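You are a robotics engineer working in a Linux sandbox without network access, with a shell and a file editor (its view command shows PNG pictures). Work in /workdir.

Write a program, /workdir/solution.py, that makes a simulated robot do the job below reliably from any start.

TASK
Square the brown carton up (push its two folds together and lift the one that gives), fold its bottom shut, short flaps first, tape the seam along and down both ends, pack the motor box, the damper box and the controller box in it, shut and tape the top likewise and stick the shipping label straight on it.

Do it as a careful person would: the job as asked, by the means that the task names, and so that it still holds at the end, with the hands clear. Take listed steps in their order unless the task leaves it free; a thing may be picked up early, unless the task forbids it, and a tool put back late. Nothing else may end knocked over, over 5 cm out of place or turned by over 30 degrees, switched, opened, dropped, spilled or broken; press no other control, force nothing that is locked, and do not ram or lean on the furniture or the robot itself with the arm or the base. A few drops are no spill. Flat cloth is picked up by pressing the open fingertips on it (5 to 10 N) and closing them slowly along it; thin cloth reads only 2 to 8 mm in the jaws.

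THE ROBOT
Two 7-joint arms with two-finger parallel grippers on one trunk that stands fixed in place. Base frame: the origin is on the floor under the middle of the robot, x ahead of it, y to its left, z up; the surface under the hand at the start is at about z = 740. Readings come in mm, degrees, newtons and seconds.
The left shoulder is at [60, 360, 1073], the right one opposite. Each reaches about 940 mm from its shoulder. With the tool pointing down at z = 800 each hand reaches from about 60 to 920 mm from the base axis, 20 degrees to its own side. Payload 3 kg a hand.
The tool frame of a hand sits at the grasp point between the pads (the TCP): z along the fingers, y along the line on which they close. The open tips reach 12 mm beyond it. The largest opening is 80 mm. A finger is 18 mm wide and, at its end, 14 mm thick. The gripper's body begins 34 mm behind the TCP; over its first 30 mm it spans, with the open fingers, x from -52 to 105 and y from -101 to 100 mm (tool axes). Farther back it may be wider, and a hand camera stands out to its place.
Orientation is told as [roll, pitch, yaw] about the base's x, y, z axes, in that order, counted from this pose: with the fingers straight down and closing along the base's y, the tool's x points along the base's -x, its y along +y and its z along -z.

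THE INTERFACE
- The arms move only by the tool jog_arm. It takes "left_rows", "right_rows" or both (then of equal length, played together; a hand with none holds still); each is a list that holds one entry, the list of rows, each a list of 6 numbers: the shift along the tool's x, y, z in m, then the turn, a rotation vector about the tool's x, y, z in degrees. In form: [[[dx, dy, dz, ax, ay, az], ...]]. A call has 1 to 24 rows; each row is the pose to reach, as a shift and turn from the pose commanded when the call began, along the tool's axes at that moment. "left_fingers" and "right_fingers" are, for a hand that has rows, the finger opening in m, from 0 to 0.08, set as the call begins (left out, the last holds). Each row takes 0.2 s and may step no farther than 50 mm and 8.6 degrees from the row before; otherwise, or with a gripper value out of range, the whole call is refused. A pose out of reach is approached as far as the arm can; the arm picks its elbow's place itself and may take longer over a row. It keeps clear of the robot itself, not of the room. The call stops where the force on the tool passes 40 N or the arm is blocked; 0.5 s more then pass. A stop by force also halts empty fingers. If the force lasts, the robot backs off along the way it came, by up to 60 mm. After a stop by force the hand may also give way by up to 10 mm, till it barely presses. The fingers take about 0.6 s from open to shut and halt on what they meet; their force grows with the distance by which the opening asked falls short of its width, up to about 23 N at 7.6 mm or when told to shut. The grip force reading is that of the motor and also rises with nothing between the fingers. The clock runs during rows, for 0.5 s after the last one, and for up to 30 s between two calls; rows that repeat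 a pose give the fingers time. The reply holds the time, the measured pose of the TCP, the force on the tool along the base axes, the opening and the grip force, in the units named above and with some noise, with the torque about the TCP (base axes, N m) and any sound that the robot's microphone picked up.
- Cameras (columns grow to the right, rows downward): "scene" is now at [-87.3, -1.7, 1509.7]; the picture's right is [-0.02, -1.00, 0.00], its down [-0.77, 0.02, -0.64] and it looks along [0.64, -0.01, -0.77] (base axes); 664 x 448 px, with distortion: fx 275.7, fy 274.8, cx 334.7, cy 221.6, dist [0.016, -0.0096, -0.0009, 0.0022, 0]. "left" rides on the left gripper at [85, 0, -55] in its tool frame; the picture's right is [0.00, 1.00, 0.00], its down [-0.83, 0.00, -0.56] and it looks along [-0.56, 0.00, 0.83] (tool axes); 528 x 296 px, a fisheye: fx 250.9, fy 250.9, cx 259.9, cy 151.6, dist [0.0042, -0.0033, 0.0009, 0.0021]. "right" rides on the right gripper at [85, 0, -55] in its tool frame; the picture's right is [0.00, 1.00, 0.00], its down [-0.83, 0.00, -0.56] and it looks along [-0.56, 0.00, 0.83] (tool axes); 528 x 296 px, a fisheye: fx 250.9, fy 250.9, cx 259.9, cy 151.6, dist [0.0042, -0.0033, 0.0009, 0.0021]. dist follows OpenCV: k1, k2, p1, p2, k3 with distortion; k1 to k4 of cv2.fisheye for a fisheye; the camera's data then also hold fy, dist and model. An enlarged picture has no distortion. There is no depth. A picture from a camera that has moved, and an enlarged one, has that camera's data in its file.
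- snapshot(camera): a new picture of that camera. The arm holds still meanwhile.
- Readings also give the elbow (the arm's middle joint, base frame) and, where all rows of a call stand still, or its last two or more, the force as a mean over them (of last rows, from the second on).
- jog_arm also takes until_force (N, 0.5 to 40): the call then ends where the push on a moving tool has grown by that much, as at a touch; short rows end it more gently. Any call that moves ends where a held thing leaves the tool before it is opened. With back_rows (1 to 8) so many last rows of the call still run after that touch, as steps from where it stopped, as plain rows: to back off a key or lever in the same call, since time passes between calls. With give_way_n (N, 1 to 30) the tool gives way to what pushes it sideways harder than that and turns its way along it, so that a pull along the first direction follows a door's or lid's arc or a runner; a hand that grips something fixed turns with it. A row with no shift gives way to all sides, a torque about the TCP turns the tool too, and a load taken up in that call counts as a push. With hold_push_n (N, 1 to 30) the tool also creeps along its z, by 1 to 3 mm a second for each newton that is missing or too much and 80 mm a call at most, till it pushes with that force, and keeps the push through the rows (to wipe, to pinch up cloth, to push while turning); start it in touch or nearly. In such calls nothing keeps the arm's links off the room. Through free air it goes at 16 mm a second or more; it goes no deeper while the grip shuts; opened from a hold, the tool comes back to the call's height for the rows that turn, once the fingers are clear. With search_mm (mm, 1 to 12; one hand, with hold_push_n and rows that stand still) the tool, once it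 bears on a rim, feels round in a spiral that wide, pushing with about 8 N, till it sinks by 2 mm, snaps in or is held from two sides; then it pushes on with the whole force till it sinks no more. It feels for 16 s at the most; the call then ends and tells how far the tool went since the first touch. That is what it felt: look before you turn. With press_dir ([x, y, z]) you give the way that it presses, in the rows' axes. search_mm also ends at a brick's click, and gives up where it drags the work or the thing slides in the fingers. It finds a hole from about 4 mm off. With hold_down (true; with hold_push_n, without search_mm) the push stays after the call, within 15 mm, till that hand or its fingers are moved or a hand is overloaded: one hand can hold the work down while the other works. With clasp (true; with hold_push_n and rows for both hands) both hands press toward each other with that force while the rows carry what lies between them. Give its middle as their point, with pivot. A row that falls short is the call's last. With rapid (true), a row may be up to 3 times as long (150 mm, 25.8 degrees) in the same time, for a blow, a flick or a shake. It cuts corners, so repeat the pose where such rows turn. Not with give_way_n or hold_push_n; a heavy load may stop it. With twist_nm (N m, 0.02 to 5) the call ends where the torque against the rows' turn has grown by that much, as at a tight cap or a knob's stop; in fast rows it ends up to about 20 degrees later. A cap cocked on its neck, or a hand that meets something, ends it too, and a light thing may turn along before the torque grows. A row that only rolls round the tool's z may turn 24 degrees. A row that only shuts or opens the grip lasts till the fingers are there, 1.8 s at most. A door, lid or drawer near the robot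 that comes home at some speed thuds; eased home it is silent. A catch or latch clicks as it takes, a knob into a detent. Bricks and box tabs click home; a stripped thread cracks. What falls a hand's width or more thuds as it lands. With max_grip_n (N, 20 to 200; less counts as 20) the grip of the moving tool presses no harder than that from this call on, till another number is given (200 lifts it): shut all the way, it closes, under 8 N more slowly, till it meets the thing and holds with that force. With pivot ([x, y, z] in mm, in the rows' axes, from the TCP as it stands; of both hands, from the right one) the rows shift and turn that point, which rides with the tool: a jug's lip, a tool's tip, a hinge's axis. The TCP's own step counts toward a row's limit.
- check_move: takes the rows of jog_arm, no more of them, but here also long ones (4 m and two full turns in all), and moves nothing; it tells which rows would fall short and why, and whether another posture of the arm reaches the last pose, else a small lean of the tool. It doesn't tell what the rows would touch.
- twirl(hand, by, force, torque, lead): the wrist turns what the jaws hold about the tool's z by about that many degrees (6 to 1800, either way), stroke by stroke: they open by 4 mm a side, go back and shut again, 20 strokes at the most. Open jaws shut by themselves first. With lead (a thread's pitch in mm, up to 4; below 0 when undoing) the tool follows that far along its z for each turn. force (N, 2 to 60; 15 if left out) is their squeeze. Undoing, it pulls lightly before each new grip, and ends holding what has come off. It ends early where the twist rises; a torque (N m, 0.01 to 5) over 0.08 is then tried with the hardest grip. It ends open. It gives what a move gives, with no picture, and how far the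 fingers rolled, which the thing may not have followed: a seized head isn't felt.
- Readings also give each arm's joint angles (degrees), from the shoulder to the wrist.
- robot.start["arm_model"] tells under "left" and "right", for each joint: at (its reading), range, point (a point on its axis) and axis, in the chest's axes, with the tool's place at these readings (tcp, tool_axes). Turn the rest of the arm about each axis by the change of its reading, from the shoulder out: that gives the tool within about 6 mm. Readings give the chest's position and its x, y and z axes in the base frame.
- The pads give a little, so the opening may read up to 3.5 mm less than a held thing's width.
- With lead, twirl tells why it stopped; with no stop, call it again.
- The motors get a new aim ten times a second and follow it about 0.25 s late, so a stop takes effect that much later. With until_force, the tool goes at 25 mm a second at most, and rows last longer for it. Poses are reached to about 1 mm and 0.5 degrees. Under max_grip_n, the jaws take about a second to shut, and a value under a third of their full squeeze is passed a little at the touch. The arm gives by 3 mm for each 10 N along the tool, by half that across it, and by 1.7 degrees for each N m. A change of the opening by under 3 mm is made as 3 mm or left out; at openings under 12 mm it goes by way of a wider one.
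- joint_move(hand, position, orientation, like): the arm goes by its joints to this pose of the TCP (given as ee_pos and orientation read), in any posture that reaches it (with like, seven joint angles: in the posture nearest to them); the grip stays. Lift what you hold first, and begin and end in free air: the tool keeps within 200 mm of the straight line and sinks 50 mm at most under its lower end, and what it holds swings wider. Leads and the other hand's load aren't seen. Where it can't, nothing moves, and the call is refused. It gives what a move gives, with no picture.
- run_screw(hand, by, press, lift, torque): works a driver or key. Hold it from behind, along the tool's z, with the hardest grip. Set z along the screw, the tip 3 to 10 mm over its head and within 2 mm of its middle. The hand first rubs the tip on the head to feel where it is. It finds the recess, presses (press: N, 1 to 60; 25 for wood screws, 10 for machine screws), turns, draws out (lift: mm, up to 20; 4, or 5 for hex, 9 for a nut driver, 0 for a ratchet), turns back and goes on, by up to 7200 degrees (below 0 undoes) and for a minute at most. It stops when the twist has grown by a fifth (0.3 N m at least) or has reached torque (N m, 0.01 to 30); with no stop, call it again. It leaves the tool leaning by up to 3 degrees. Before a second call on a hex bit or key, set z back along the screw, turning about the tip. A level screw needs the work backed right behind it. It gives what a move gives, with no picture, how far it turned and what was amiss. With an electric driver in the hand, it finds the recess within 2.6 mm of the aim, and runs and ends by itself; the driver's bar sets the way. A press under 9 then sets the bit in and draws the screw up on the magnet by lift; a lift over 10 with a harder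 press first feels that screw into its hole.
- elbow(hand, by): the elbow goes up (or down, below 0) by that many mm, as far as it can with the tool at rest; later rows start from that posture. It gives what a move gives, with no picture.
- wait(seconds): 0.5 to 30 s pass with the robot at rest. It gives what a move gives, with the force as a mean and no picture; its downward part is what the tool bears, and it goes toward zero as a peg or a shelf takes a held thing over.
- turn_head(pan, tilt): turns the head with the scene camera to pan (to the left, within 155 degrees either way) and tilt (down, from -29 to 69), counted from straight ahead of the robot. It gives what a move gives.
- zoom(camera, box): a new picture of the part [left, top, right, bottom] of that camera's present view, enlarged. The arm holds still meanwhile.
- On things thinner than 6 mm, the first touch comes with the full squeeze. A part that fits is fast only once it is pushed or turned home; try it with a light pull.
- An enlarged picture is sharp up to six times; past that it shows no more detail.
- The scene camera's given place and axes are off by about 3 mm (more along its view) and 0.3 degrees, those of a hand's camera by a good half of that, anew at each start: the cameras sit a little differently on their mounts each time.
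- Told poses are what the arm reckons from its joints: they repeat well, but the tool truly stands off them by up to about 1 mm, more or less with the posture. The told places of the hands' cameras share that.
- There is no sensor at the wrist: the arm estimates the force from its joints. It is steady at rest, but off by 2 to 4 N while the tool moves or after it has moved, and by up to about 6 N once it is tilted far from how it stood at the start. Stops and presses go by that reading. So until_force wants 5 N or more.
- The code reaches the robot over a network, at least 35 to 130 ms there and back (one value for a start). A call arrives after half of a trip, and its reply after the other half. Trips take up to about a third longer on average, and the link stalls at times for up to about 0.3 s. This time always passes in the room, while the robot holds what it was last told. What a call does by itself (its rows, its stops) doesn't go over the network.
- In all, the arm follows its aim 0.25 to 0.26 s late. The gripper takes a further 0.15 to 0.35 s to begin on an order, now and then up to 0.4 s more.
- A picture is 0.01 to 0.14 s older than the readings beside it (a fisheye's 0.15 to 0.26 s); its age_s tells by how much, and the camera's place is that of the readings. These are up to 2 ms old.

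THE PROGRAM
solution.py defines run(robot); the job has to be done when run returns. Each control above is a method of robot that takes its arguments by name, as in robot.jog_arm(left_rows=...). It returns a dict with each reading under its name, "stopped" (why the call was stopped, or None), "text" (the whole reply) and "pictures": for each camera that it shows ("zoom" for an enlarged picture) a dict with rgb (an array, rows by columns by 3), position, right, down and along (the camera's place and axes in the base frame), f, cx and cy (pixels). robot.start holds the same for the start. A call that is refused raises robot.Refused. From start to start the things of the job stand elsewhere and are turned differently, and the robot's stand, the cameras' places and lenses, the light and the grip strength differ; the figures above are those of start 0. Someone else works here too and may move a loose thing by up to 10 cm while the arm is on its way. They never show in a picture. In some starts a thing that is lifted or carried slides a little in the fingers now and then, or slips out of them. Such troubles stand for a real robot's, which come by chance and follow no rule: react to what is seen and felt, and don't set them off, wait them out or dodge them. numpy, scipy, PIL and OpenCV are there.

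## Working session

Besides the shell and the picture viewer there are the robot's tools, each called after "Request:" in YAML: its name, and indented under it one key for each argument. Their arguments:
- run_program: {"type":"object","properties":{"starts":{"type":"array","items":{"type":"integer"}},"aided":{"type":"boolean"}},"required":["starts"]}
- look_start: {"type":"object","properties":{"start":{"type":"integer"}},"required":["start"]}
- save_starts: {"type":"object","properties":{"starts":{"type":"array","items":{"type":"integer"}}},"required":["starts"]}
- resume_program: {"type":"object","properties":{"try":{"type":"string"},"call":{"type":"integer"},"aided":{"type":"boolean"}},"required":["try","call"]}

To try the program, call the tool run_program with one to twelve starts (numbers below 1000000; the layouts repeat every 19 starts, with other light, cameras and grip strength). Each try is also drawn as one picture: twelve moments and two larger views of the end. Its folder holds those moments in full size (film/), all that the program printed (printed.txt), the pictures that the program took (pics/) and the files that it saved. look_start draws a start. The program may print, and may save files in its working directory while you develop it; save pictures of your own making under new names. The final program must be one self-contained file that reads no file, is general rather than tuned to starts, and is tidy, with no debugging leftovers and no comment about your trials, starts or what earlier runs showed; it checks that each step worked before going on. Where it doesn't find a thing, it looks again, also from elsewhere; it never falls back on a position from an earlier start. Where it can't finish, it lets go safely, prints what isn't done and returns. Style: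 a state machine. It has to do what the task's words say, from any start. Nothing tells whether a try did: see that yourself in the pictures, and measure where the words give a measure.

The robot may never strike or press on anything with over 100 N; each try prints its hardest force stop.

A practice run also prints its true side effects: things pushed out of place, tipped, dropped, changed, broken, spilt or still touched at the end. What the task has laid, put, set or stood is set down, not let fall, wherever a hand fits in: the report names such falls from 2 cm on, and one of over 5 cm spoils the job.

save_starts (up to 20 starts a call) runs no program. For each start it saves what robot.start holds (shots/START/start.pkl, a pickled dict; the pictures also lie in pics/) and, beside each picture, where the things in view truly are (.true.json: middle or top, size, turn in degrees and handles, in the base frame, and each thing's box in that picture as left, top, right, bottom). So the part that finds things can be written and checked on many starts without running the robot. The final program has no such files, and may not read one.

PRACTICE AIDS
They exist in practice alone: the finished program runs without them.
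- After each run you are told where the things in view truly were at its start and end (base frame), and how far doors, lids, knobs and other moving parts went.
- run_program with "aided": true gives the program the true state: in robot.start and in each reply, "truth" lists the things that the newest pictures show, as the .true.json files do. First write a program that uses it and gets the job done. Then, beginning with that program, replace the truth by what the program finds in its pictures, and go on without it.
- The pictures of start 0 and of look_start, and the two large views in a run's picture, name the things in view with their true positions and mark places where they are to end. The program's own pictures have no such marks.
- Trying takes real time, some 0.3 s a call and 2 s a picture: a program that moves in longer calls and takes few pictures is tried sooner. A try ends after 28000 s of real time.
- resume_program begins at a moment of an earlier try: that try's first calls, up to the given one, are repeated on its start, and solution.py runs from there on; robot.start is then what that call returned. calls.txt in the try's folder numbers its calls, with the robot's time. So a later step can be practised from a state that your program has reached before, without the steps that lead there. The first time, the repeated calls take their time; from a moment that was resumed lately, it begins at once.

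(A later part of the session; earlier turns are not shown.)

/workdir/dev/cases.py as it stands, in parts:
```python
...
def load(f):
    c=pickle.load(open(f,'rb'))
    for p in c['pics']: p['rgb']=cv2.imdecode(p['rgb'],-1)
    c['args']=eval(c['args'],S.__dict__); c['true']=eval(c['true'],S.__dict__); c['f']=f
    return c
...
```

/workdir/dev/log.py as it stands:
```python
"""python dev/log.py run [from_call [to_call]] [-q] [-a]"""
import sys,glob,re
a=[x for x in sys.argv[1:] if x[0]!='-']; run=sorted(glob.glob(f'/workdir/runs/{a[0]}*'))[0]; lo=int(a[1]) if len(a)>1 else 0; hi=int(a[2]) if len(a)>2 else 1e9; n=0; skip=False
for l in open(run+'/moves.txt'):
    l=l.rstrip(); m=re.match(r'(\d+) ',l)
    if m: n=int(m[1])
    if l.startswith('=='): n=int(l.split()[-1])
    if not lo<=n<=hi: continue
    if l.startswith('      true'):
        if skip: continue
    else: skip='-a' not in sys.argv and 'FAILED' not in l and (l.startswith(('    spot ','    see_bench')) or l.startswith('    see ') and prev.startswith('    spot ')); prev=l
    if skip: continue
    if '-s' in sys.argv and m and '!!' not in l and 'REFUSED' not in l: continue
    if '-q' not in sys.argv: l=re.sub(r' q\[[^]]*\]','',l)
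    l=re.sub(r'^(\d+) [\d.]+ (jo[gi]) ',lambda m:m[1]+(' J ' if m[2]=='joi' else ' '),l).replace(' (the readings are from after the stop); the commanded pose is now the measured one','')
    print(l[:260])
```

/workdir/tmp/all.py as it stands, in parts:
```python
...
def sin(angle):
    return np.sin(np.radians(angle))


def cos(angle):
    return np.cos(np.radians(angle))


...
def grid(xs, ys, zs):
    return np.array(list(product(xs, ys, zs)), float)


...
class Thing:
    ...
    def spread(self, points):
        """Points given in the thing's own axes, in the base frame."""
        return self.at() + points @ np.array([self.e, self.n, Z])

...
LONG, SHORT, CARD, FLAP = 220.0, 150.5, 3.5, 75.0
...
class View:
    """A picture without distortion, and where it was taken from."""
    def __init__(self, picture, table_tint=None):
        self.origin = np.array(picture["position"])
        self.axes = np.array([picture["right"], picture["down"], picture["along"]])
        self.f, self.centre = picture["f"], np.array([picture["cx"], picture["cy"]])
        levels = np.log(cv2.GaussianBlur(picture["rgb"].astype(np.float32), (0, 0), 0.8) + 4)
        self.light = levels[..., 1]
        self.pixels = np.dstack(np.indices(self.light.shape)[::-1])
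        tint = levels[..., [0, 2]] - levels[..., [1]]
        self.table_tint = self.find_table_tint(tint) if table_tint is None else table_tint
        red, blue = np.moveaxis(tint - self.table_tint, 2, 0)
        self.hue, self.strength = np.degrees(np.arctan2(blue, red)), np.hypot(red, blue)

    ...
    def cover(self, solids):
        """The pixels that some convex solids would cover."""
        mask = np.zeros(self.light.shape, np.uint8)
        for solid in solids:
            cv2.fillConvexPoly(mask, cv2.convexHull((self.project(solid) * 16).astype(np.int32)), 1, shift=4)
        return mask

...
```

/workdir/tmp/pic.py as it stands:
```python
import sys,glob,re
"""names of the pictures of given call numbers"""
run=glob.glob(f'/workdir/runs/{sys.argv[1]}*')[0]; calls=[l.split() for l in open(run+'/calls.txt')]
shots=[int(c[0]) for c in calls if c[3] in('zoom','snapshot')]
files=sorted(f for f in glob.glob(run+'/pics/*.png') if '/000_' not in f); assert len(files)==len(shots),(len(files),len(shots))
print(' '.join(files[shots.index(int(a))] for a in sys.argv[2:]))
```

```bash
cd /workdir; ls runs/081_start41 | grep -v case_; python dev/log.py 081_start41 120 170; cat runs/081_start41/printed.txt; grep -o '"red tape gun": {[^}]*}' runs/081_start41/truth.json
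```

```text
calls.txt
film
film.png
moves.txt
pics
printed.txt
solution.py
states.txt
truth.json
== tape 121
122 J tape:1596 approach:1226 | r [666,-643,1072] F[1,-1,1] w60
123 tape:1596 look_down_at:1326 | r [666,-643,920] F[0,-1,0] w80
    see tape gun G(707.9 -624.8 2.8) 0.3s
      true G(709.0 -624.0 4.0)
125 J tape:1597 approach:1226 | l [536,-298,1078] F[2,-3,0] w60
126 tape:1598 | l [536,-298,1006] F[2,-2,1] w78
127 tape:1599 | l [535,-299,935] F[1,-3,13] w77
128 tape:1600 | r [667,-645,814] F[-1,-1,2] w50
129 tape:1601 | r [666,-645,769] F[0,0,2] w50
130 tape:1602 | r [667,-645,770] F[0,0,3] w22
      held red tape [-43, 18, 0] yaw 4.0 tilt 0 c [709.0, -625.0, 769.0] z [740.0, 798.0] h [50, -2, 1]
132 tape:1606 | r [600,-500,1073] F[-1,2,-4] w22
133 tape:1606 | r [775,-234,1136] F[-3,0,-3] w22
      held red tape [-43, 18, 5] yaw 103.0 tilt 96 c [791.0, -225.0, 1093.0] z [937.0, 1249.0] h [50, 0, -4]
135 tape:1608 | r [763,-238,1053] F[-4,0,-4] w22
      held red tape [-43, 17, 6] yaw 105.0 tilt 96 c [778.0, -228.0, 1010.0] z [854.0, 1165.0] h [50, 0, -4]
137 tape:1610 | r [747,-242,1100] F[2,1,-3] w22 !! heard: rip, rip
      held red tape [-43, 18, 5] yaw 87.0 tilt 96 c [764.0, -232.0, 1058.0] z [900.0, 1215.0] h [50, -1, -4]
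139 tape:1611 | r [733,-246,1114] F[4,0,6] w22 !! heard: rip
      held red tape [-43, 18, 6] yaw 73.0 tilt 95 c [751.0, -236.0, 1072.0] z [914.0, 1231.0] h [50, -1, -3]
141 tape:1612 | r [683,-258,1115] F[-1,0,8] w22 !! heard: rip
      held red tape [-43, 18, 5] yaw 102.0 tilt 95 c [699.0, -249.0, 1072.0] z [917.0, 1228.0] h [50, 0, -4]
143 tape:1613 | l [612,-211,952] F[1,-3,1] w60
144 tape:1615 | l [612,-212,934] F[0,-2,12] w60
145 tape:1616 | r [550,-294,1109] F[-1,0,7] w22 !! heard: rip, rip, rip
146 tape:1616 | r [415,-330,1068] F[-2,2,0] w22 !! heard: rip, rip, rip
147 tape:1616 | r [375,-340,1068] F[-2,1,1] w22 !! heard: rip
      held red tape [-42, 19, 5] yaw 21.0 tilt 93 c [417.0, -324.0, 1056.0] z [913.0, 1199.0] h [50, -2, -2]
149 tape:1617 | r [367,-342,1046] F[-7,-1,-2] w22 !! heard: rip
      held red tape [-44, 16, 4] yaw 21.0 tilt 93 c [408.0, -327.0, 1029.0] z [879.0, 1180.0] h [51, 0, -3]
151 tape:1618 | r [367,-342,1012] F[-5,0,-4] w22 !! heard: rip
      held red tape [-43, 17, 4] yaw 21.0 tilt 93 c [408.0, -327.0, 996.0] z [845.0, 1146.0] h [50, 2, -3]
153 tape:1619 | r [388,-337,1158] F[-1,1,-4] w22 !! heard: snap
      held red tape [-43, 17, 4] yaw 25.0 tilt 94 c [419.0, -325.0, 1126.0] z [959.0, 1293.0] h [50, 0, -3]
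155 tape:1620 | l [596,-153,1051] F[1,-3,0] w60
156 tape:1622 lay_gun:1641 | r [388,-337,1218] F[-2,1,-3] w22
      held red tape [-43, 17, 4] yaw 25.0 tilt 94 c [419.0, -324.0, 1186.0] z [1019.0, 1353.0] h [50, 0, -3]
158 tape:1622 lay_gun:1642 | r [667,-645,905] F[1,0,1] w0 !! heard: thud / stopped in row 24 (right hand): the held thing left the tool; the commanded pose is now the measured one
159 let_go:1858 let_go:1260 | l [596,-153,1051] F[2,-3,1] w80
160 let_go:1858 rise:1242 | l [597,-153,1078] F[1,-2,1] w80
161 let_go:1858 let_go:1260 | r [667,-645,905] F[1,1,0] w20
162 let_go:1858 rise:1242 | r [667,-645,1073] F[0,0,0] w20
163 J let_go:1858 let_go:1260 | l [390,600,1121] F[1,-1,-1] w80
164 J let_go:1858 let_go:1260 | r [429,-500,1120] F[-1,-1,0] w20
== survey 164
    spot_carton  C(599.9 -279.3 12.9 bottom up 86.2 90 90 90 90) 0.5s
      true C(598.5 -278.0 15.0 bottom up 87.4 90.3 90.4 95.2 91.0)
166 J survey:1424 view:1275 | r [574,-425,1156] F[-2,0,0] w20
167 J survey:1424 view:1275 | l [574,-134,1156] F[1,-2,0] w80
    see_carton  C(599.1 -279.3 15.5 bottom up 85.2 90 92.0 90 90) 0.6s
      true C(598.5 -278.0 15.0 bottom up 87.4 90.3 90.4 95.2 91.0)
== tape 169
170 J tape:1596 approach:1226 | r [652,-715,1021] F[0,1,1] w20
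tape: stopped in row 24 (right hand): the held thing left the tool; the commanded pose is now the measured one
tape: the tape gun is not to be seen
tape: the tape gun is not to be seen
tape: the tape gun is not to be seen
too much trouble 196
calls 196 real 336
"red tape gun": {"name": "red tape gun", "centre": [700.0, -746.0, 767.0], "size": [307.0, 125.0, 58.0], "yaw": -4.0, "tilt": 176, "foot_top_z": [727.0, 808.0], "handles": [[609.0, -722.0, 761.0]], "n": 196}
```

View /workdir/runs/081_start41/film.png

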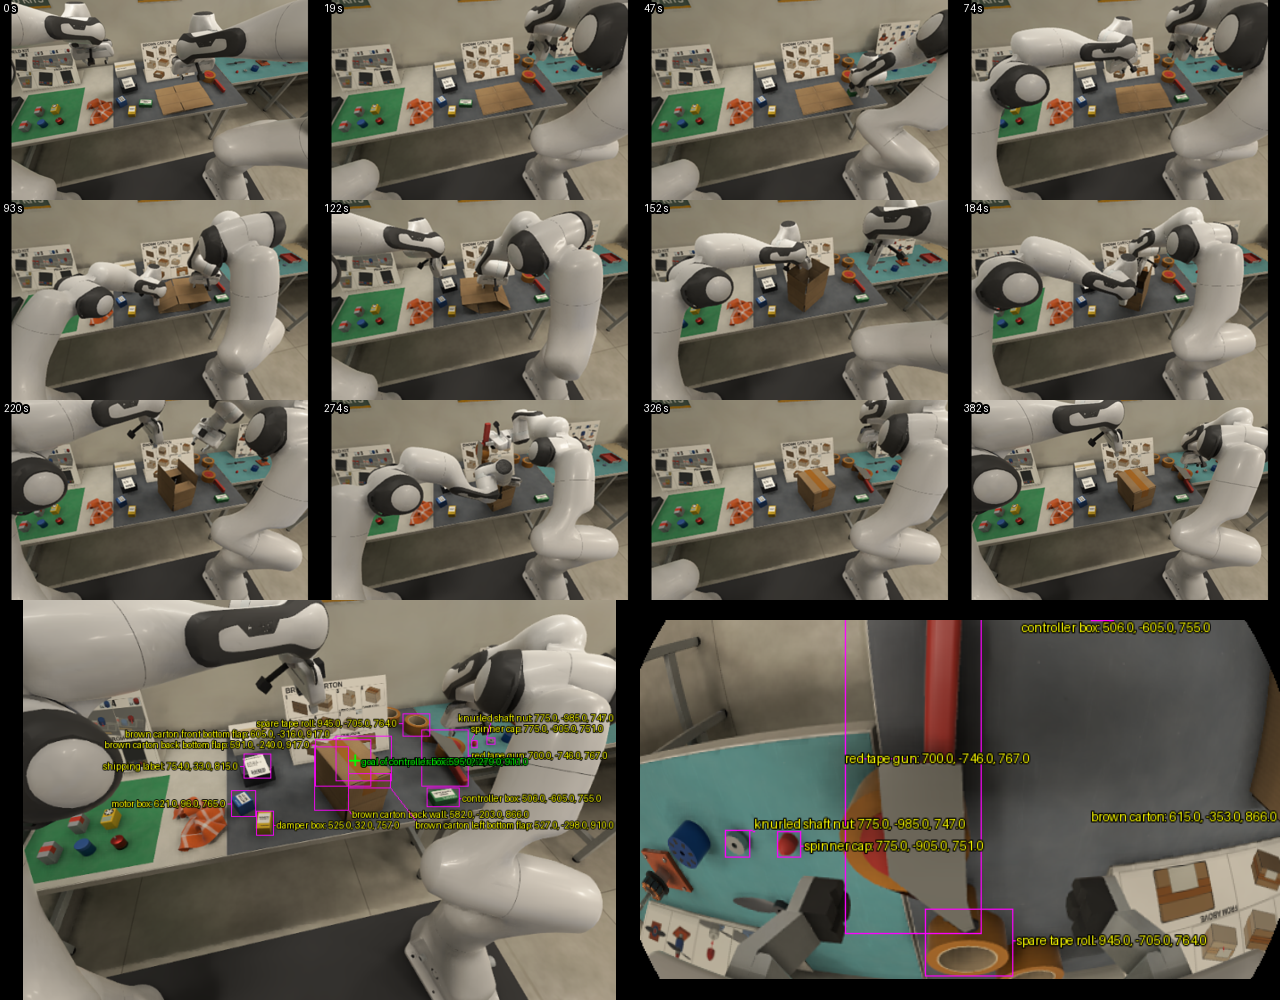

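```bash
cd /workdir; grep -H "left the tool" runs/*/moves.txt | sed 's/ q\[[^]]*\]//g; s/; the commanded.*//' | cut -c1-220; ls runs | wc -l; for d in runs/07* runs/08*; do echo -n "$(basename $d):$(tail -1 $d/calls.txt | cut -d' ' -f1) "; done
```

```text
runs/074_start5/moves.txt:160 306.6 jog tape:1423 | r [576,-649,982] F[0,-1,1] w0 !! heard: thud / stopped in row 11 (right hand): the held thing left the tool
runs/081_start39/moves.txt:270 517.9 jog pack:1691 | r [457,-8,984] F[-2,0,1] w0 !! heard: thud / stopped in row 18 (right hand): the held thing left the tool
runs/081_start41/moves.txt:158 317.5 jog tape:1622 lay_gun:1642 | r [667,-645,905] F[1,0,1] w0 !! heard: thud / stopped in row 24 (right hand): the held thing left the tool
106
070_start5:111 071_start5:101 072_start5:159 073_start5:157 074_start5:412 075_start5:436 076_start38:93 076_start39:70 076_start41:118 076_start44:64 076_start46:68 076_start50:117 077_start13:5 078_start13:5 079_start13:7 080_start13:99 081_start38:292 081_start39:516 081_start41:195 081_start44:473 081_start46:436 081_start50:346 
```

```bash
cd /workdir; grep -h "held " runs/081_start{38,39,44,46,50}/moves.txt | cut -c1-150 | awk '{print $2,$3,$4,$5,$6,$7}' | uniq | head -120 | paste -sd'|' | cut -c1-3000
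```

```text
motor bo [2, 0, 15] yaw|motor bo [2, 0, 14] yaw|motor bo [2, 0, 15] yaw|damper b [1, 0, 8] yaw|damper b [1, 0, 9] yaw|red tape [-39, 17, 1] yaw|red tape [-39, 18, 1] yaw|red tape [-40, 17, 1] yaw|red tape [-40, 17, 2] yaw|red tape [-39, 17, 2] yaw|red tape [-39, 18, 1] yaw|red tape [-39, 17, 1] yaw|red tape [-39, 17, 2] yaw|red tape [-40, 17, 1] yaw|red tape [-39, 17, 1] yaw|red tape [-40, 17, 2] yaw|motor bo [-1, 0, 20] yaw|motor bo [-2, 0, 20] yaw|motor bo [-1, 0, 20] yaw|motor bo [-2, 0, 20] yaw|motor bo [-2, 0, 21] yaw|motor bo [2, 0, 16] yaw|motor bo [2, 0, 15] yaw|damper b [2, 0, 8] yaw|damper b [2, 0, 7] yaw|red tape [-39, 16, 1] yaw|red tape [-39, 18, 1] yaw|red tape [-39, 17, 1] yaw|red tape [-38, 17, 1] yaw|red tape [-39, 17, 1] yaw|red tape [-38, 18, 2] yaw|red tape [-38, 17, 1] yaw|red tape [-39, 17, 2] yaw|red tape [-39, 17, 1] yaw|red tape [-38, 17, 2] yaw|red tape [-39, 17, 2] yaw|motor bo [0, 0, 20] yaw|517.9 jog pack:1691 | r [457,-8,984]|motor bo [0, 1, 15] yaw|motor bo [0, 0, 15] yaw|motor bo [0, 1, 15] yaw|motor bo [1, 0, 21] yaw|motor bo [0, 0, 21] yaw|motor bo [0, 0, 20] yaw|motor bo [0, 0, 21] yaw|damper b [-27, 0, 5] yaw|damper b [-27, 0, 6] yaw|damper b [-27, 0, 5] yaw|controll [4, -1, 10] yaw 135.0|controll [5, 0, 10] yaw -82.0|controll [4, 0, 11] yaw -82.0|controll [4, 0, 10] yaw -82.0|red tape [-38, 18, 0] yaw|red tape [-39, 17, 1] yaw|red tape [-38, 17, 1] yaw|red tape [-39, 17, 0] yaw|red tape [-38, 18, 0] yaw|red tape [-39, 17, 1] yaw|red tape [-38, 17, 1] yaw|red tape [-39, 17, 1] yaw|red tape [-39, 17, 0] yaw|red tape [-39, 18, 0] yaw|red tape [-39, 17, 0] yaw|shipping [2, -48, 77] yaw -73.0|shipping [3, -20, 41] yaw -73.0|shipping [2, -27, 38] yaw -73.0|shipping [2, 8, 48] yaw -73.0|shipping [2, 7, 48] yaw -73.0|shipping [2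, 7, 50] yaw 110.0|shipping [1, -25, 40] yaw 110.0|shipping [1, -17, 42] yaw 110.0|shipping [2, -41, 80] yaw 110.0|motor bo [1, 0, 15] yaw|motor bo [0, 0, 15] yaw|red tape [-40, 18, 1] yaw|red tape [-39, 18, 2] yaw|red tape [-40, 17, 2] yaw|red tape [-40, 17, 3] yaw|red tape [-40, 17, 2] yaw|red tape [-39, 18, 2] yaw|red tape [-40, 16, 2] yaw|red tape [-40, 16, 1] yaw|red tape [-40, 17, 1] yaw|red tape [-40, 18, 2] yaw|red tape [-41, 18, 2] yaw|motor bo [-2, -1, 21] yaw|motor bo [-2, 0, 21] yaw|damper b [-25, 1, 6] yaw|damper b [-25, 0, 5] yaw|damper b [-25, 1, 5] yaw|damper b [-25, 0, 6] yaw|controll [1, 0, 9] yaw 90.0|controll [1, 0, 9] yaw 97.0|controll [2, 0, 9] yaw 97.0|red tape [-40, 18, 0] yaw|red tape [-40, 18, 1] yaw|red tape [-40, 17, 1] yaw|red tape [-40, 18, 0] yaw|red tape [-39, 19, 0] yaw|red tape [-40, 17, 1] yaw|red tape [-41, 17, 0] yaw|red tape [-40, 17, 1] yaw|red tape [-41, 17, 1] yaw|red tape [-40, 18, 1] yaw|red tape [-41, 18, 0] yaw|shipping [-1, -58, 71] yaw -96.0|shipping [0, -21, 37] yaw -96.0|shipping [-1, -29, 34] yaw -96.0|shipping [-1, 6, 48] yaw -96.0|shipping [0, 6, 49] yaw 99.0|shipping [-1, -24, 40] yaw 99.0|shipping [-1, -16, 41] yaw 99.0|shipping [0, -40, 82]
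```

```bash
cd /workdir; grep -n "!!" runs/081_start39/moves.txt | grep -v "rip\|snap" | cut -c1-330; grep -h -A7 "== slide_carton" runs/081_start{38,39,41,44,46,50}/moves.txt | grep "slide_carton:14[56]" | sed 's/ q\[[^]]*\]//g' | cut -c1-170; grep -h "see_tape\|see_packed" runs/081*/moves.txt
```

```text
96:66 123.4 jog slide_carton:1457 | l [401,-31,762] F[-1,0,6] w0 q[3,40,40,127,-54,30,-150] | r [473,-286,765] F[-9,-2,15] w0 q[16,21,-4,150,8,9,-60] !! stopped in row 3 (right hand): the force on the tool passed its limit at 40 N (the readings are from after the stop); the commanded pose is now the measured one
311:270 517.9 jog pack:1691 | r [457,-8,984] F[-2,0,1] w0 q[66,11,-17,118,-25,68,-49] !! heard: thud / stopped in row 18 (right hand): the held thing left the tool; the commanded pose is now the measured one
577:508 953.8 jog stick_label:1740 | l [511,-83,861] F[1,-2,0] w0 q[40,28,0,117,-98,9,110] !! stopped in row 13 (left hand): the force on the tool passed its limit at 40 N (the readings are from after the stop); the commanded pose is now the measured one
42 100.5 joi slide_carton:1453 approach:1226 | r [559,-248,1012] F[-1,0,1] w58
43 103.4 joi slide_carton:1453 approach:1226 | l [569,17,1013] F[1,0,0] w80
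44 106.1 jog slide_carton:1454 | l [569,16,774] F[-1,0,-1] w0 | r [558,-248,776] F[-2,-2,1] w0
47 108.1 jog slide_carton:1455 | l [568,16,761] F[-3,2,7] w0 | r [558,-248,765] F[-6,-1,16] w0
50 111.8 jog slide_carton:1457 | l [454,64,761] F[3,-5,7] w0 | r [571,-175,765] F[1,-6,13] w0
53 113.4 jog slide_carton:1458 | l [453,66,777] F[-1,1,-2] w0 | r [568,-172,779] F[0,1,-1] w0
56 115.6 jog slide_carton:1459 rise:1242 | l [452,66,1012] F[0,-2,-3] w0 | r [568,-172,1012] F[-1,1,1] w0
58 114.9 joi slide_carton:1453 approach:1226 | r [466,-286,1012] F[-1,-2,0] w58
59 118.7 joi slide_carton:1453 approach:1226 | l [399,-30,1012] F[1,-2,1] w80
60 120.7 jog slide_carton:1454 | l [398,-30,774] F[1,-2,1] w0 | r [467,-285,777] F[-2,0,1] w0
63 122.3 jog slide_carton:1455 | l [399,-30,761] F[0,3,10] w0 | r [467,-286,765] F[-5,-3,12] w0
66 123.4 jog slide_carton:1457 | l [401,-31,762] F[-1,0,6] w0 | r [473,-286,765] F[-9,-2,15] w0 !! stopped in row 3 (right hand): the force on the tool passed its limit a
78 149.6 joi slide_carton:1453 approach:1226 | l [399,-33,1012] F[2,-2,0] w20
79 151.3 joi slide_carton:1453 approach:1226 | r [472,-288,1012] F[-1,-3,0] w20
80 153.2 jog slide_carton:1454 | l [398,-33,774] F[1,0,2] w0 | r [471,-288,776] F[-2,-1,1] w0
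83 154.9 jog slide_carton:1455 | l [399,-33,761] F[-2,2,12] w0 | r [471,-288,765] F[-6,-2,13] w0
86 157.3 jog slide_carton:1457 | l [460,-29,761] F[-6,2,10] w0 | r [534,-282,765] F[-10,-3,13] w0
89 158.7 jog slide_carton:1458 | l [462,-27,777] F[2,-2,2] w0 | r [535,-282,779] F[-2,-2,0] w0
92 161.5 jog slide_carton:1459 rise:1242 | l [462,-27,1011] F[0,-2,1] w0 | r [535,-282,1012] F[-2,-2,1] w0
26 56.8 joi slide_carton:1453 approach:1226 | r [567,-484,1013] F[-1,0,2] w65
27 joint_move slide_carton:1453 approach:1226 REFUSED it found no way there; nothing moved
28 61.8 joi slide_carton:1453 approach:1226 | l [528,-157,1012] F[0,-2,0] w80
29 63.8 jog slide_carton:1454 | l [562,-194,775] F[-1,-2,0] w0 | r [567,-483,777] F[-1,1,1] w0
32 65.5 jog slide_carton:1455 | l [562,-193,761] F[-2,1,7] w0 | r [567,-484,765] F[-4,-1,12] w0
35 66.8 jog slide_carton:1457 | l [578,-185,761] F[0,-4,6] w0 | r [554,-475,764] F[3,-5,9] w0
38 68.3 jog slide_carton:1458 | l [578,-183,777] F[-2,0,-1] w0 | r [552,-472,779] F[-1,1,0] w0
25 47.5 joi slide_carton:1453 approach:1226 | r [738,-310,1012] F[0,1,0] w69
26 50.2 jog slide_carton:1454 | r [738,-310,775] F[-2,2,1] w0
28 51.8 jog slide_carton:1455 | r [738,-310,764] F[-7,1,12] w0
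30 54.8 jog slide_carton:1457 | r [636,-314,765] F[7,-2,8] w0
32 56.2 jog slide_carton:1458 | r [632,-314,778] F[-2,-1,-2] w0
34 58.2 jog slide_carton:1459 rise:1242 | r [632,-314,1012] F[-1,0,-1] w0
36 59.5 joi slide_carton:1460 view:1275 | r [632,-460,1073] F[0,1,-1] w0
40 69.1 joi slide_carton:1453 approach:1226 | l [572,-179,1012] F[-1,0,2] w80
41 71.4 joi slide_carton:1453 approach:1226 | r [635,-454,1012] F[-2,0,0] w0
42 73.5 jog slide_carton:1454 | l [572,-179,774] F[0,-1,-1] w0 | r [635,-454,776] F[-1,0,1] w0
45 75.2 jog slide_carton:1455 | l [572,-179,761] F[-3,2,8] w0 | r [635,-454,764] F[-6,1,11] w0
48 77.0 jog slide_carton:1457 | l [532,-187,761] F[3,1,6] w0 | r [621,-456,765] F[5,2,8] w0
51 78.4 jog slide_carton:1458 | l [529,-188,777] F[0,-2,0] w0 | r [618,-456,780] F[0,1,-1] w0
54 80.5 jog slide_carton:1459 rise:1242 | l [530,-187,1012] F[-1,0,1] w0 | r [618,-456,1012] F[0,1,0] w0
11 31.8 joi slide_carton:1453 approach:1226 | r [631,-411,1012] F[1,-1,2] w80
12 35.6 joi slide_carton:1453 approach:1226 | l [642,-128,1012] F[-1,3,0] w80
13 38.3 jog slide_carton:1454 | l [641,-128,774] F[1,0,0] w0 | r [631,-412,776] F[1,-1,2] w0
16 40.0 jog slide_carton:1455 | l [641,-129,762] F[-4,4,8] w0 | r [631,-411,765] F[-2,-3,14] w0
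19 43.1 jog slide_carton:1457 | l [555,-167,762] F[4,4,7] w0 | r [643,-435,765] F[5,5,10] w0
22 44.6 jog slide_carton:1458 | l [552,-168,777] F[0,2,1] w0 | r [640,-437,779] F[1,0,-1] w0
25 47.5 jog slide_carton:1459 rise:1242 | l [552,-168,1012] F[-1,1,0] w0 | r [641,-437,1011] F[0,0,1] w0
25 57.8 joi slide_carton:1453 approach:1226 | l [605,-155,1012] F[0,-1,0] w69
26 60.2 joi slide_carton:1453 approach:1226 | r [474,-349,1012] F[1,-1,1] w80
27 62.3 jog slide_carton:1454 | l [605,-156,774] F[-1,0,1] w0 | r [474,-349,777] F[-1,-1,0] w0
30 64.2 jog slide_carton:1455 | l [605,-155,762] F[-2,3,9] w0 | r [473,-349,764] F[-4,0,13] w0
33 68.9 jog slide_carton:1457 | l [522,-158,762] F[1,0,9] w0 | r [564,-387,765] F[-9,1,13] w0
36 70.6 jog slide_carton:1458 | l [521,-157,777] F[-1,0,0] w0 | r [566,-387,779] F[0,0,-1] w0
39 72.9 jog slide_carton:1459 rise:1242 | l [521,-156,1011] F[0,-1,1] w0 | r [566,-387,1012] F[1,0,0] w0
    see_tape  (1.0, 0.0, 1.0) 0.0s
    see_tape  (1.0, 0.009036144578313253, 1.0) 0.0s
    see_packed motor box 1236.9749262226508 0.0s
    see_packed damper box 1341.1517757699296 0.0s
    see_packed controller box 2472.0027506274655 0.0s
    see_tape  (0.19862490450725745, 0.0, 0.023411371237458192) 0.0s
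    see_tape  (1.0, 0.0, 1.0) 0.0s
    see_packed motor box 1197.2386125247447 0.0s
    see_packed damper box 1198.5565443183134 0.0s
    see_packed controller box 2406.446265702363 0.0s
    see_tape  (1.0, 0.0, 1.0) 0.0s
    see_tape  (1.0, 0.0, 1.0) 0.0s
    see_packed motor box 1210.7126402108695 0.0s
    see_packed damper box 1463.6583381818816 0.0s
    see_packed controller box 2417.768888842484 0.0s
    see_tape  (1.0, 0.0, 1.0) 0.0s
    see_tape  (0.0, 0.0, 0.0) 0.0s
    see_tape  (0.0, 0.0, 0.0) 0.0s
    see_tape  (0.0, 0.0, 0.0) 0.0s
    see_tape  (0.0, 0.0, 0.0) 0.0s
```

```bash
cd /workdir; python dev/log.py 081_start44 425 480 | grep -v "held" | cut -c1-200; python dev/log.py 081_start39 495 505 | grep -v held | cut -c1-200
```

```text
426 stick_label:1724 rise:1242 | r [764,-10,1042] F[2,0,3] w0
428 J stick_label:1725 | r [627,-205,1036] F[-2,0,0] w0
429 J stick_label:1726 approach:1226 | l [428,-82,1022] F[0,-1,-2] w60
430 stick_label:1727 | l [478,-145,909] F[-2,-1,1] w16
431 stick_label:1728 | r [624,-206,954] F[-1,0,-1] w0
433 stick_label:1729 | r [654,-201,887] F[-1,1,0] w0
435 stick_label:1730 | l [578,-209,869] F[-2,0,1] w16
436 stick_label:1731 | l [578,-210,861] F[-3,1,9] w16
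437 stick_label:1732 | r [654,-201,888] F[-1,0,0] w30
439 stick_label:1733 | r [700,-194,890] F[-3,0,1] w30
441 stick_label:1734 | r [646,-364,1011] F[-2,2,0] w30
442 stick_label:1736 | l [578,-210,871] F[-2,-1,-1] w16
443 J stick_label:1737 | r [430,-500,1120] F[0,0,1] w30
444 stick_label:1738 | l [578,-210,871] F[-2,-1,1] w0
445 stick_label:1740 | l [624,-228,870] F[-2,-2,1] w0
446 stick_label:1740 | l [663,-222,870] F[-1,-1,1] w0
447 stick_label:1740 | l [584,-235,870] F[-1,-3,0] w0
448 stick_label:1741 rise:1242 | l [584,-235,1022] F[-1,-1,0] w0
449 J stick_label:1742 view:1275 | l [604,-95,1126] F[0,-1,0] w0
450 J stick_label:1742 view:1275 | r [604,-386,1126] F[-2,1,1] w30
    see_carton  FAILED the carton is not to be seen 0.6s
      true C(628.0 -241.0 9.0 upright 92.5 90.3 90.3 93.3 90.8)
453 J let_go:1858 let_go:1260 | l [391,599,1120] F[0,0,2] w0
454 J let_go:1858 let_go:1260 | r [430,-500,1120] F[0,0,2] w30
== survey 454
    spot_carton  C(622.1 -241.5 7.2 upright 93.2 80.0 85.0 90 90) 0.3s
      true C(628.0 -241.0 9.0 upright 92.5 90.3 90.3 93.3 90.8)
456 J survey:1424 view:1275 | r [597,-387,1126] F[-2,0,1] w30
457 J survey:1424 view:1275 | l [596,-95,1126] F[-1,-2,1] w0
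    see_carton  FAILED the carton is not to be seen 0.7s
      true C(628.0 -241.0 9.0 upright 92.5 90.3 90.3 93.3 90.8)
460 J let_go:1858 let_go:1260 | l [390,600,1120] F[0,-1,1] w0
461 J let_go:1858 let_go:1260 | r [430,-500,1120] F[-1,0,0] w30
== survey 461
    spot_carton  C(626.1 -241.3 9.2 upright 93.2 80.0 85.0 90 90) 0.4s
      true C(628.0 -241.0 9.0 upright 92.5 90.3 90.3 93.3 90.8)
463 J survey:1424 view:1275 | r [601,-386,1126] F[-2,-1,0] w30
464 J survey:1424 view:1275 | l [601,-96,1125] F[0,1,1] w0
    see_carton  FAILED the carton is not to be seen 0.7s
      true C(628.0 -241.0 9.0 upright 92.5 90.3 90.3 93.3 90.8)
467 J let_go:1858 let_go:1260 | l [390,600,1120] F[-3,0,1] w0
468 J let_go:1858 let_go:1260 | r [430,-500,1120] F[-1,0,2] w30
== survey 468
    spot_carton  C(624.2 -241.5 8.2 upright 93.2 80.0 85.0 90 90) 0.3s
      true C(628.0 -241.0 9.0 upright 92.5 90.3 90.3 93.3 90.8)
470 J survey:1424 view:1275 | r [598,-388,1125] F[-1,2,1] w30
471 J survey:1424 view:1275 | l [599,-97,1126] F[0,0,0] w0
    see_carton  FAILED the carton is not to be seen 0.7s
      true C(628.0 -241.0 9.0 upright 92.5 90.3 90.3 93.3 90.8)
495 stick_label:1729 | r [516,-114,887] F[-4,-2,-2] w0
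497 stick_label:1730 | l [443,-137,869] F[1,-1,-1] w16
498 stick_label:1731 | l [443,-137,861] F[2,1,12] w16
499 stick_label:1732 | r [516,-114,887] F[-3,-1,-2] w30
501 stick_label:1733 | r [559,-98,890] F[-2,-1,-1] w30
503 stick_label:1734 | r [541,-274,1011] F[-4,-3,-2] w30
504 stick_label:1736 | l [443,-137,871] F[2,-2,0] w16
505 J stick_label:1737 | r [430,-500,1120] F[-1,-1,0] w30
```

```bash
cd /workdir; cat dev/cases.py tmp/mm.py; ls runs/081_start{39,44}/*see_tape*; cat > tmp/t1.py <<'E'
import sys; sys.path.insert(0,'dev')
from cases import *
import glob
ims=[]
for f in sorted(glob.glob('runs/081_start39/*see_tape*')+glob.glob('runs/081_start44/*see_tape*')):
    d=pickle.load(open(f,'rb'))
    for p in d['pics']: ims.append(cv2.resize(cv2.imdecode(p['rgb'],1),(320,320)))
im=np.vstack([np.hstack(ims[:4]),np.hstack(ims[4:])])
cv2.imwrite('tmp/m.png',im[...,::-1])
E
python tmp/t1.py
```

```text
import pickle,cv2,glob,sys,numpy as np
sys.path[:0]=['/workdir/dev','/workdir/tmp']
src=''.join(open(f).read() for f in sorted(glob.glob('/workdir/src/*.py')))
open('/workdir/tmp/all.py','w').write(src)
import importlib; S=importlib.import_module('all')
pt=open('/workdir/dev/patch.py').read(); exec(pt[pt.index('def true_carton'):pt.index('def keep')],S.__dict__)
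np.set_printoptions(suppress=True, precision=1, legacy='1.25')
def load(f):
    c=pickle.load(open(f,'rb'))
    for p in c['pics']: p['rgb']=cv2.imdecode(p['rgb'],-1)
    c['args']=eval(c['args'],S.__dict__); c['true']=eval(c['true'],S.__dict__); c['f']=f
    return c
def files(pat,runs='*'): return sorted(glob.glob(f'/workdir/runs/{runs}/case_*_{pat}.pkl'))
def montage(ims,out,cols,size=None):
    ims=[cv2.resize(i,size,interpolation=cv2.INTER_AREA) if size else i for i in ims]
    h=max(i.shape[0] for i in ims); w=max(i.shape[1] for i in ims); rows=-(-len(ims)//cols)
    M=np.zeros((rows*h,cols*w,3),np.uint8)
    for k,i in enumerate(ims): M[k//cols*h:k//cols*h+i.shape[0],k%cols*w:k%cols*w+i.shape[1]]=i if i.ndim==3 else i[...,None]
    cv2.imwrite(out,M[...,::-1])
import sys
from PIL import Image, ImageDraw
out=sys.argv[1]; cols=int(sys.argv[2]); fs=sys.argv[3:]
ims=[Image.open(f).convert('RGB') for f in fs]
w=max(i.width for i in ims); h=max(i.height for i in ims)
rows=(len(ims)+cols-1)//cols
M=Image.new('RGB',(w*cols,h*rows))
for k,i in enumerate(ims):
    ImageDraw.Draw(i).text((3,3),fs[k].split('/')[-1],fill=(255,0,255))
    M.paste(i,((k%cols)*w,(k//cols)*h))
if M.width>1600: M=M.resize((1600,int(M.height*1600/M.width)),Image.LANCZOS)
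M.save(out)
runs/081_start39/case_225_see_tape.pkl
runs/081_start39/case_476_see_tape.pkl
runs/081_start44/case_187_see_tape.pkl
runs/081_start44/case_414_see_tape.pkl
```

View /workdir/tmp/m.png

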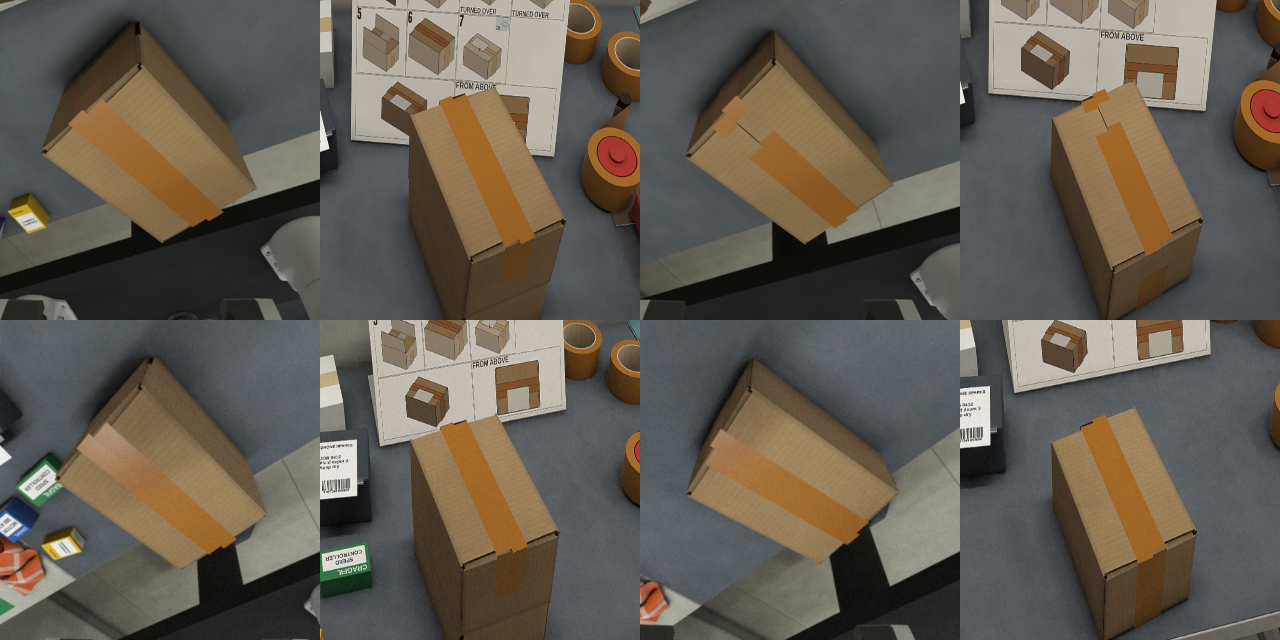

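```bash
cd /workdir; python dev/log.py 081_start39 428 478 | grep -v "held" | cut -c1-150;  python dev/log.py 081_start44 370 400 | grep -v "held" | cut -c1-150
```

```text
428 tape:1598 | l [438,-180,932] F[-1,-2,1] w78
429 tape:1599 | l [438,-182,860] F[1,-1,15] w77
430 tape:1600 | r [554,-482,815] F[-3,-1,0] w50
431 tape:1601 | r [555,-482,769] F[-2,-3,0] w50
432 tape:1602 | r [554,-483,769] F[-2,-2,1] w22
434 tape:1606 | r [608,-318,1038] F[-4,-4,-6] w22
435 tape:1606 | r [670,-92,1062] F[-2,-3,-5] w22
437 tape:1608 | r [657,-97,979] F[-2,-4,-5] w22
439 tape:1610 | r [642,-102,1027] F[0,-1,-3] w22 !! heard: rip, rip, rip
441 tape:1611 | r [627,-108,1037] F[-3,-4,-3] w22
443 tape:1612 | r [580,-125,1037] F[-3,-3,-5] w22
445 tape:1613 | l [505,-85,878] F[0,-2,0] w60
446 tape:1615 | l [505,-86,860] F[-1,3,18] w60
447 tape:1616 | r [451,-175,1033] F[-3,-4,3] w22 !! heard: snap, rip, rip, rip, rip
448 tape:1616 | r [321,-224,994] F[-1,-4,2] w22 !! heard: rip, rip, rip, rip
449 tape:1616 | r [281,-239,995] F[-3,-3,0] w22 !! heard: rip
451 tape:1617 | r [274,-242,973] F[-6,-4,-5] w22
453 tape:1618 | r [275,-241,938] F[-5,-4,-5] w22
455 tape:1619 | r [294,-234,1084] F[-3,-3,-6] w22
457 tape:1620 | l [483,-30,977] F[1,-1,-1] w60
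458 tape:1622 lay_gun:1641 | r [294,-234,1144] F[-2,-2,-7] w22 !! heard: snap
460 tape:1622 lay_gun:1642 | r [555,-482,875] F[-2,-2,-4] w22
461 tape:1622 lay_gun:1642 | r [554,-482,789] F[-1,-2,-4] w22
463 tape:1622 lay_gun:1643 | r [554,-482,770] F[0,-2,-3] w22
465 tape:1622 lay_gun:1644 | r [554,-482,770] F[-1,-2,1] w55
466 tape:1622 lay_gun:1645 | r [554,-483,819] F[0,-2,0] w55
467 tape:1623 rise:1242 | l [484,-30,1018] F[1,-3,0] w60 | r [554,-482,1012] F[-1,-3,0] w55
468 J tape:1624 view:1275 | l [473,-11,1119] F[0,-2,0] w60
469 J tape:1624 view:1275 | r [511,-304,1120] F[-2,-3,-1] w55
    see_carton  C(498.9 -157.0 20.4 upright 93.2 81.0 86.0 90 90) 0.7s
      true C(500.0 -159.5 20.0 upright 92.4 90.4 90.3 93.7 92.3)
472 J tape:1625 check_tape:1631 | l [390,600,1120] F[1,-1,1] w60
473 J tape:1625 view:1275 | r [651,-196,1136] F[-1,-2,1] w55
475 J tape:1625 check_tape:1634 | r [430,-500,1120] F[-2,0,2] w55
    see_tape  (0.19862490450725745, 0.0, 0.023411371237458192) 0.0s
== stick_label 476
477 J stick_label:1709 approach:1226 | r [626,143,1048] F[-1,0,0] w55
478 stick_label:1709 look_down_at:1326 | r [626,143,969] F[-2,-2,0] w80
    see shipping label L(674.5 156.5 197.5 75) 0.3s
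      true L(674.0 153.0 197.0 75.0)
370 tape:1602 | r [677,-650,769] F[0,2,2] w22
372 tape:1606 | r [592,-483,1029] F[-2,0,-3] w22
373 tape:1606 | r [808,-212,1062] F[-4,3,-1] w22
375 tape:1608 | r [794,-214,979] F[-2,2,-2] w22
377 tape:1610 | r [779,-216,1026] F[1,2,-2] w22 !! heard: rip, rip
379 tape:1611 | r [763,-218,1038] F[-1,1,5] w22 !! heard: rip
381 tape:1612 | r [714,-226,1038] F[0,1,6] w22 !! heard: rip, rip
383 tape:1613 | l [647,-172,877] F[-2,-2,1] w60
384 tape:1615 | l [648,-172,860] F[-4,2,15] w60
385 tape:1616 | r [578,-249,1033] F[0,3,8] w22 !! heard: rip, rip, rip
386 tape:1616 | r [440,-271,994] F[-1,1,2] w22 !! heard: rip, rip, rip
387 tape:1616 | r [399,-278,994] F[-1,2,5] w22 !! heard: rip
389 tape:1617 | r [390,-279,972] F[-6,1,-1] w22 !! heard: rip
391 tape:1618 | r [391,-279,938] F[-5,1,-3] w22 !! heard: rip
393 tape:1619 | r [413,-276,1084] F[-2,1,0] w22 !! heard: snap
395 tape:1620 | l [637,-113,977] F[0,-4,0] w60
396 tape:1622 lay_gun:1641 | r [413,-276,1144] F[-2,1,-3] w22
398 tape:1622 lay_gun:1642 | r [677,-652,876] F[0,0,-2] w22
399 tape:1622 lay_gun:1642 | r [678,-651,790] F[-1,1,-3] w22
```

```bash
cd /workdir; cat > tmp/t1.py <<'E'
import sys; sys.path.insert(0,'dev')
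from cases import *
from all import *
for f in files('see_tape'):
    c=load(f); carton=c['args'][0]; vs=[View(p,p['table_tint']) for p in c['pics']]
    def tint(v,along,across,up):
        m=v.cover([carton.spread(grid(along,across,carton.rim+np.array(up)))])>0
        return np.array([np.median((v.strength*cos(v.hue))[m]),np.median((v.strength*sin(v.hue))[m])])
    def d(v,along,up): return tint(v,along,(-12,12),up)-np.mean([tint(v,along,s,up) for s in((36,60),(-60,-36))],0)
    end=LONG/2+CARD
    print(f[14:31],'seam',[[round(d(v,(a,a+20),(2,))[0],2) for a in range(-100,100,40)] for v in vs],'far',[d(vs[0],(end,),u).round(2).tolist() for u in((-8,-20),(-20,-32))],'near',[d(vs[1],(-end,),u).round(2).tolist() for u in((-8,-20),(-20,-32))])
E
python tmp/t1.py | sed 's/np.float32//g; s/00000[0-9]*//g; s/99999[0-9]*//g'; python tmp/pic.py 081_start44 370 372 | head
```

```text
081_start38/case_ seam [[0.22, 0.21, 0.2, 0.19, 0.17], [0.21, 0.21, 0.22, 0.21, 0.22]] far [[0.07, 0.07], [0.07, 0.1]] near [[0.2, -0.43], [0.2, -0.41]]
081_start39/case_ seam [[0.22, 0.22, 0.21, 0.2, 0.18], [0.22, 0.22, 0.22, 0.22, 0.23]] far [[0.09, 0.07], [0.09, 0.07]] near [[0.17, -0.31], [0.17, -0.3]]
081_start39/case_ seam [[0.22, 0.22, 0.21, 0.2, -0.01], [0.22, 0.22, 0.22, 0.22, -0.0]] far [[0.09, 0.05], [0.07, 0.07]] near [[0.0, -0.00], [0.0, -0.0]]
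081_start44/case_ seam [[0.22, 0.21, 0.19, 0.16, 0.06], [0.22, 0.22, 0.22, 0.22, 0.22]] far [[0.03, 0.03], [0.05, 0.05]] near [[0.17, -0.3], [0.17, -0.3]]
081_start44/case_ seam [[0.22, 0.22, 0.21, 0.19, 0.16], [0.22, 0.22, 0.22, 0.22, 0.22]] far [[0.05, 0.05], [0.09, 0.05]] near [[0.18, -0.31], [0.18, -0.28]]
081_start46/case_ seam [[0.22, 0.2, 0.18, 0.13, 0.02], [0.22, 0.21, 0.21, 0.21, 0.21]] far [[0.00, 0.00], [0.05, -0.00]] near [[0.17, -0.27], [0.17, -0.25]]
081_start46/case_ seam [[0.22, 0.22, 0.2, 0.18, 0.13], [0.22, 0.22, 0.21, 0.21, 0.21]] far [[0.0, 0.1], [0.0, 0.11]] near [[0.18, -0.28], [0.17, -0.27]]
081_start50/case_ seam [[0.0, -0.0, -0.0, -0.0, -0.0], [-0.03, -0.03, -0.02, -0.0, -0.02]] far [[0.0, 0.00], [0.0, 0.00]] near [[-0.0, 0.00], [-0.0, 0.0]]
081_start50/case_ seam [[0.0, 0.0, -0.01, -0.01, -0.0], [-0.03, 0.0, 0.01, 0.01, -0.0]] far [[0.00, 0.0], [0.01, 0.0]] near [[-0.0, 0.00], [-0.0, 0.0]]
081_start50/case_ seam [[0.0, 0.0, -0.01, -0.0, -0.0], [-0.03, 0.0, 0.01, 0.01, 0.0]] far [[0.01, -0.01], [0.01, -0.03]] near [[0.0, -0.0], [-0.0, -0.0]]
081_start50/case_ seam [[0.0, 0.0, -0.01, -0.01, 0.0], [-0.03, 0.0, 0.01, 0.01, 0.01]] far [[0.01, -0.00], [0.0, -0.02]] near [[0.0, -0.0], [0.0, 0.0]]Traceback (most recent call last):
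  File "/workdir/tmp/pic.py", line 6, in <module>
    print(' '.join(files[shots.index(int(a))] for a in sys.argv[2:]))
          ~~~~~~~~^^^^^^^^^^^^^^^^^^^^^^^^^^^^^^^^^^^^^^^^^^^^^^^^^^
  File "/workdir/tmp/pic.py", line 6, in <genexpr>
    print(' '.join(files[shots.index(int(a))] for a in sys.argv[2:]))
                         ~~~~~~~~~~~^^^^^^^^
ValueError: 370 is not in list
```

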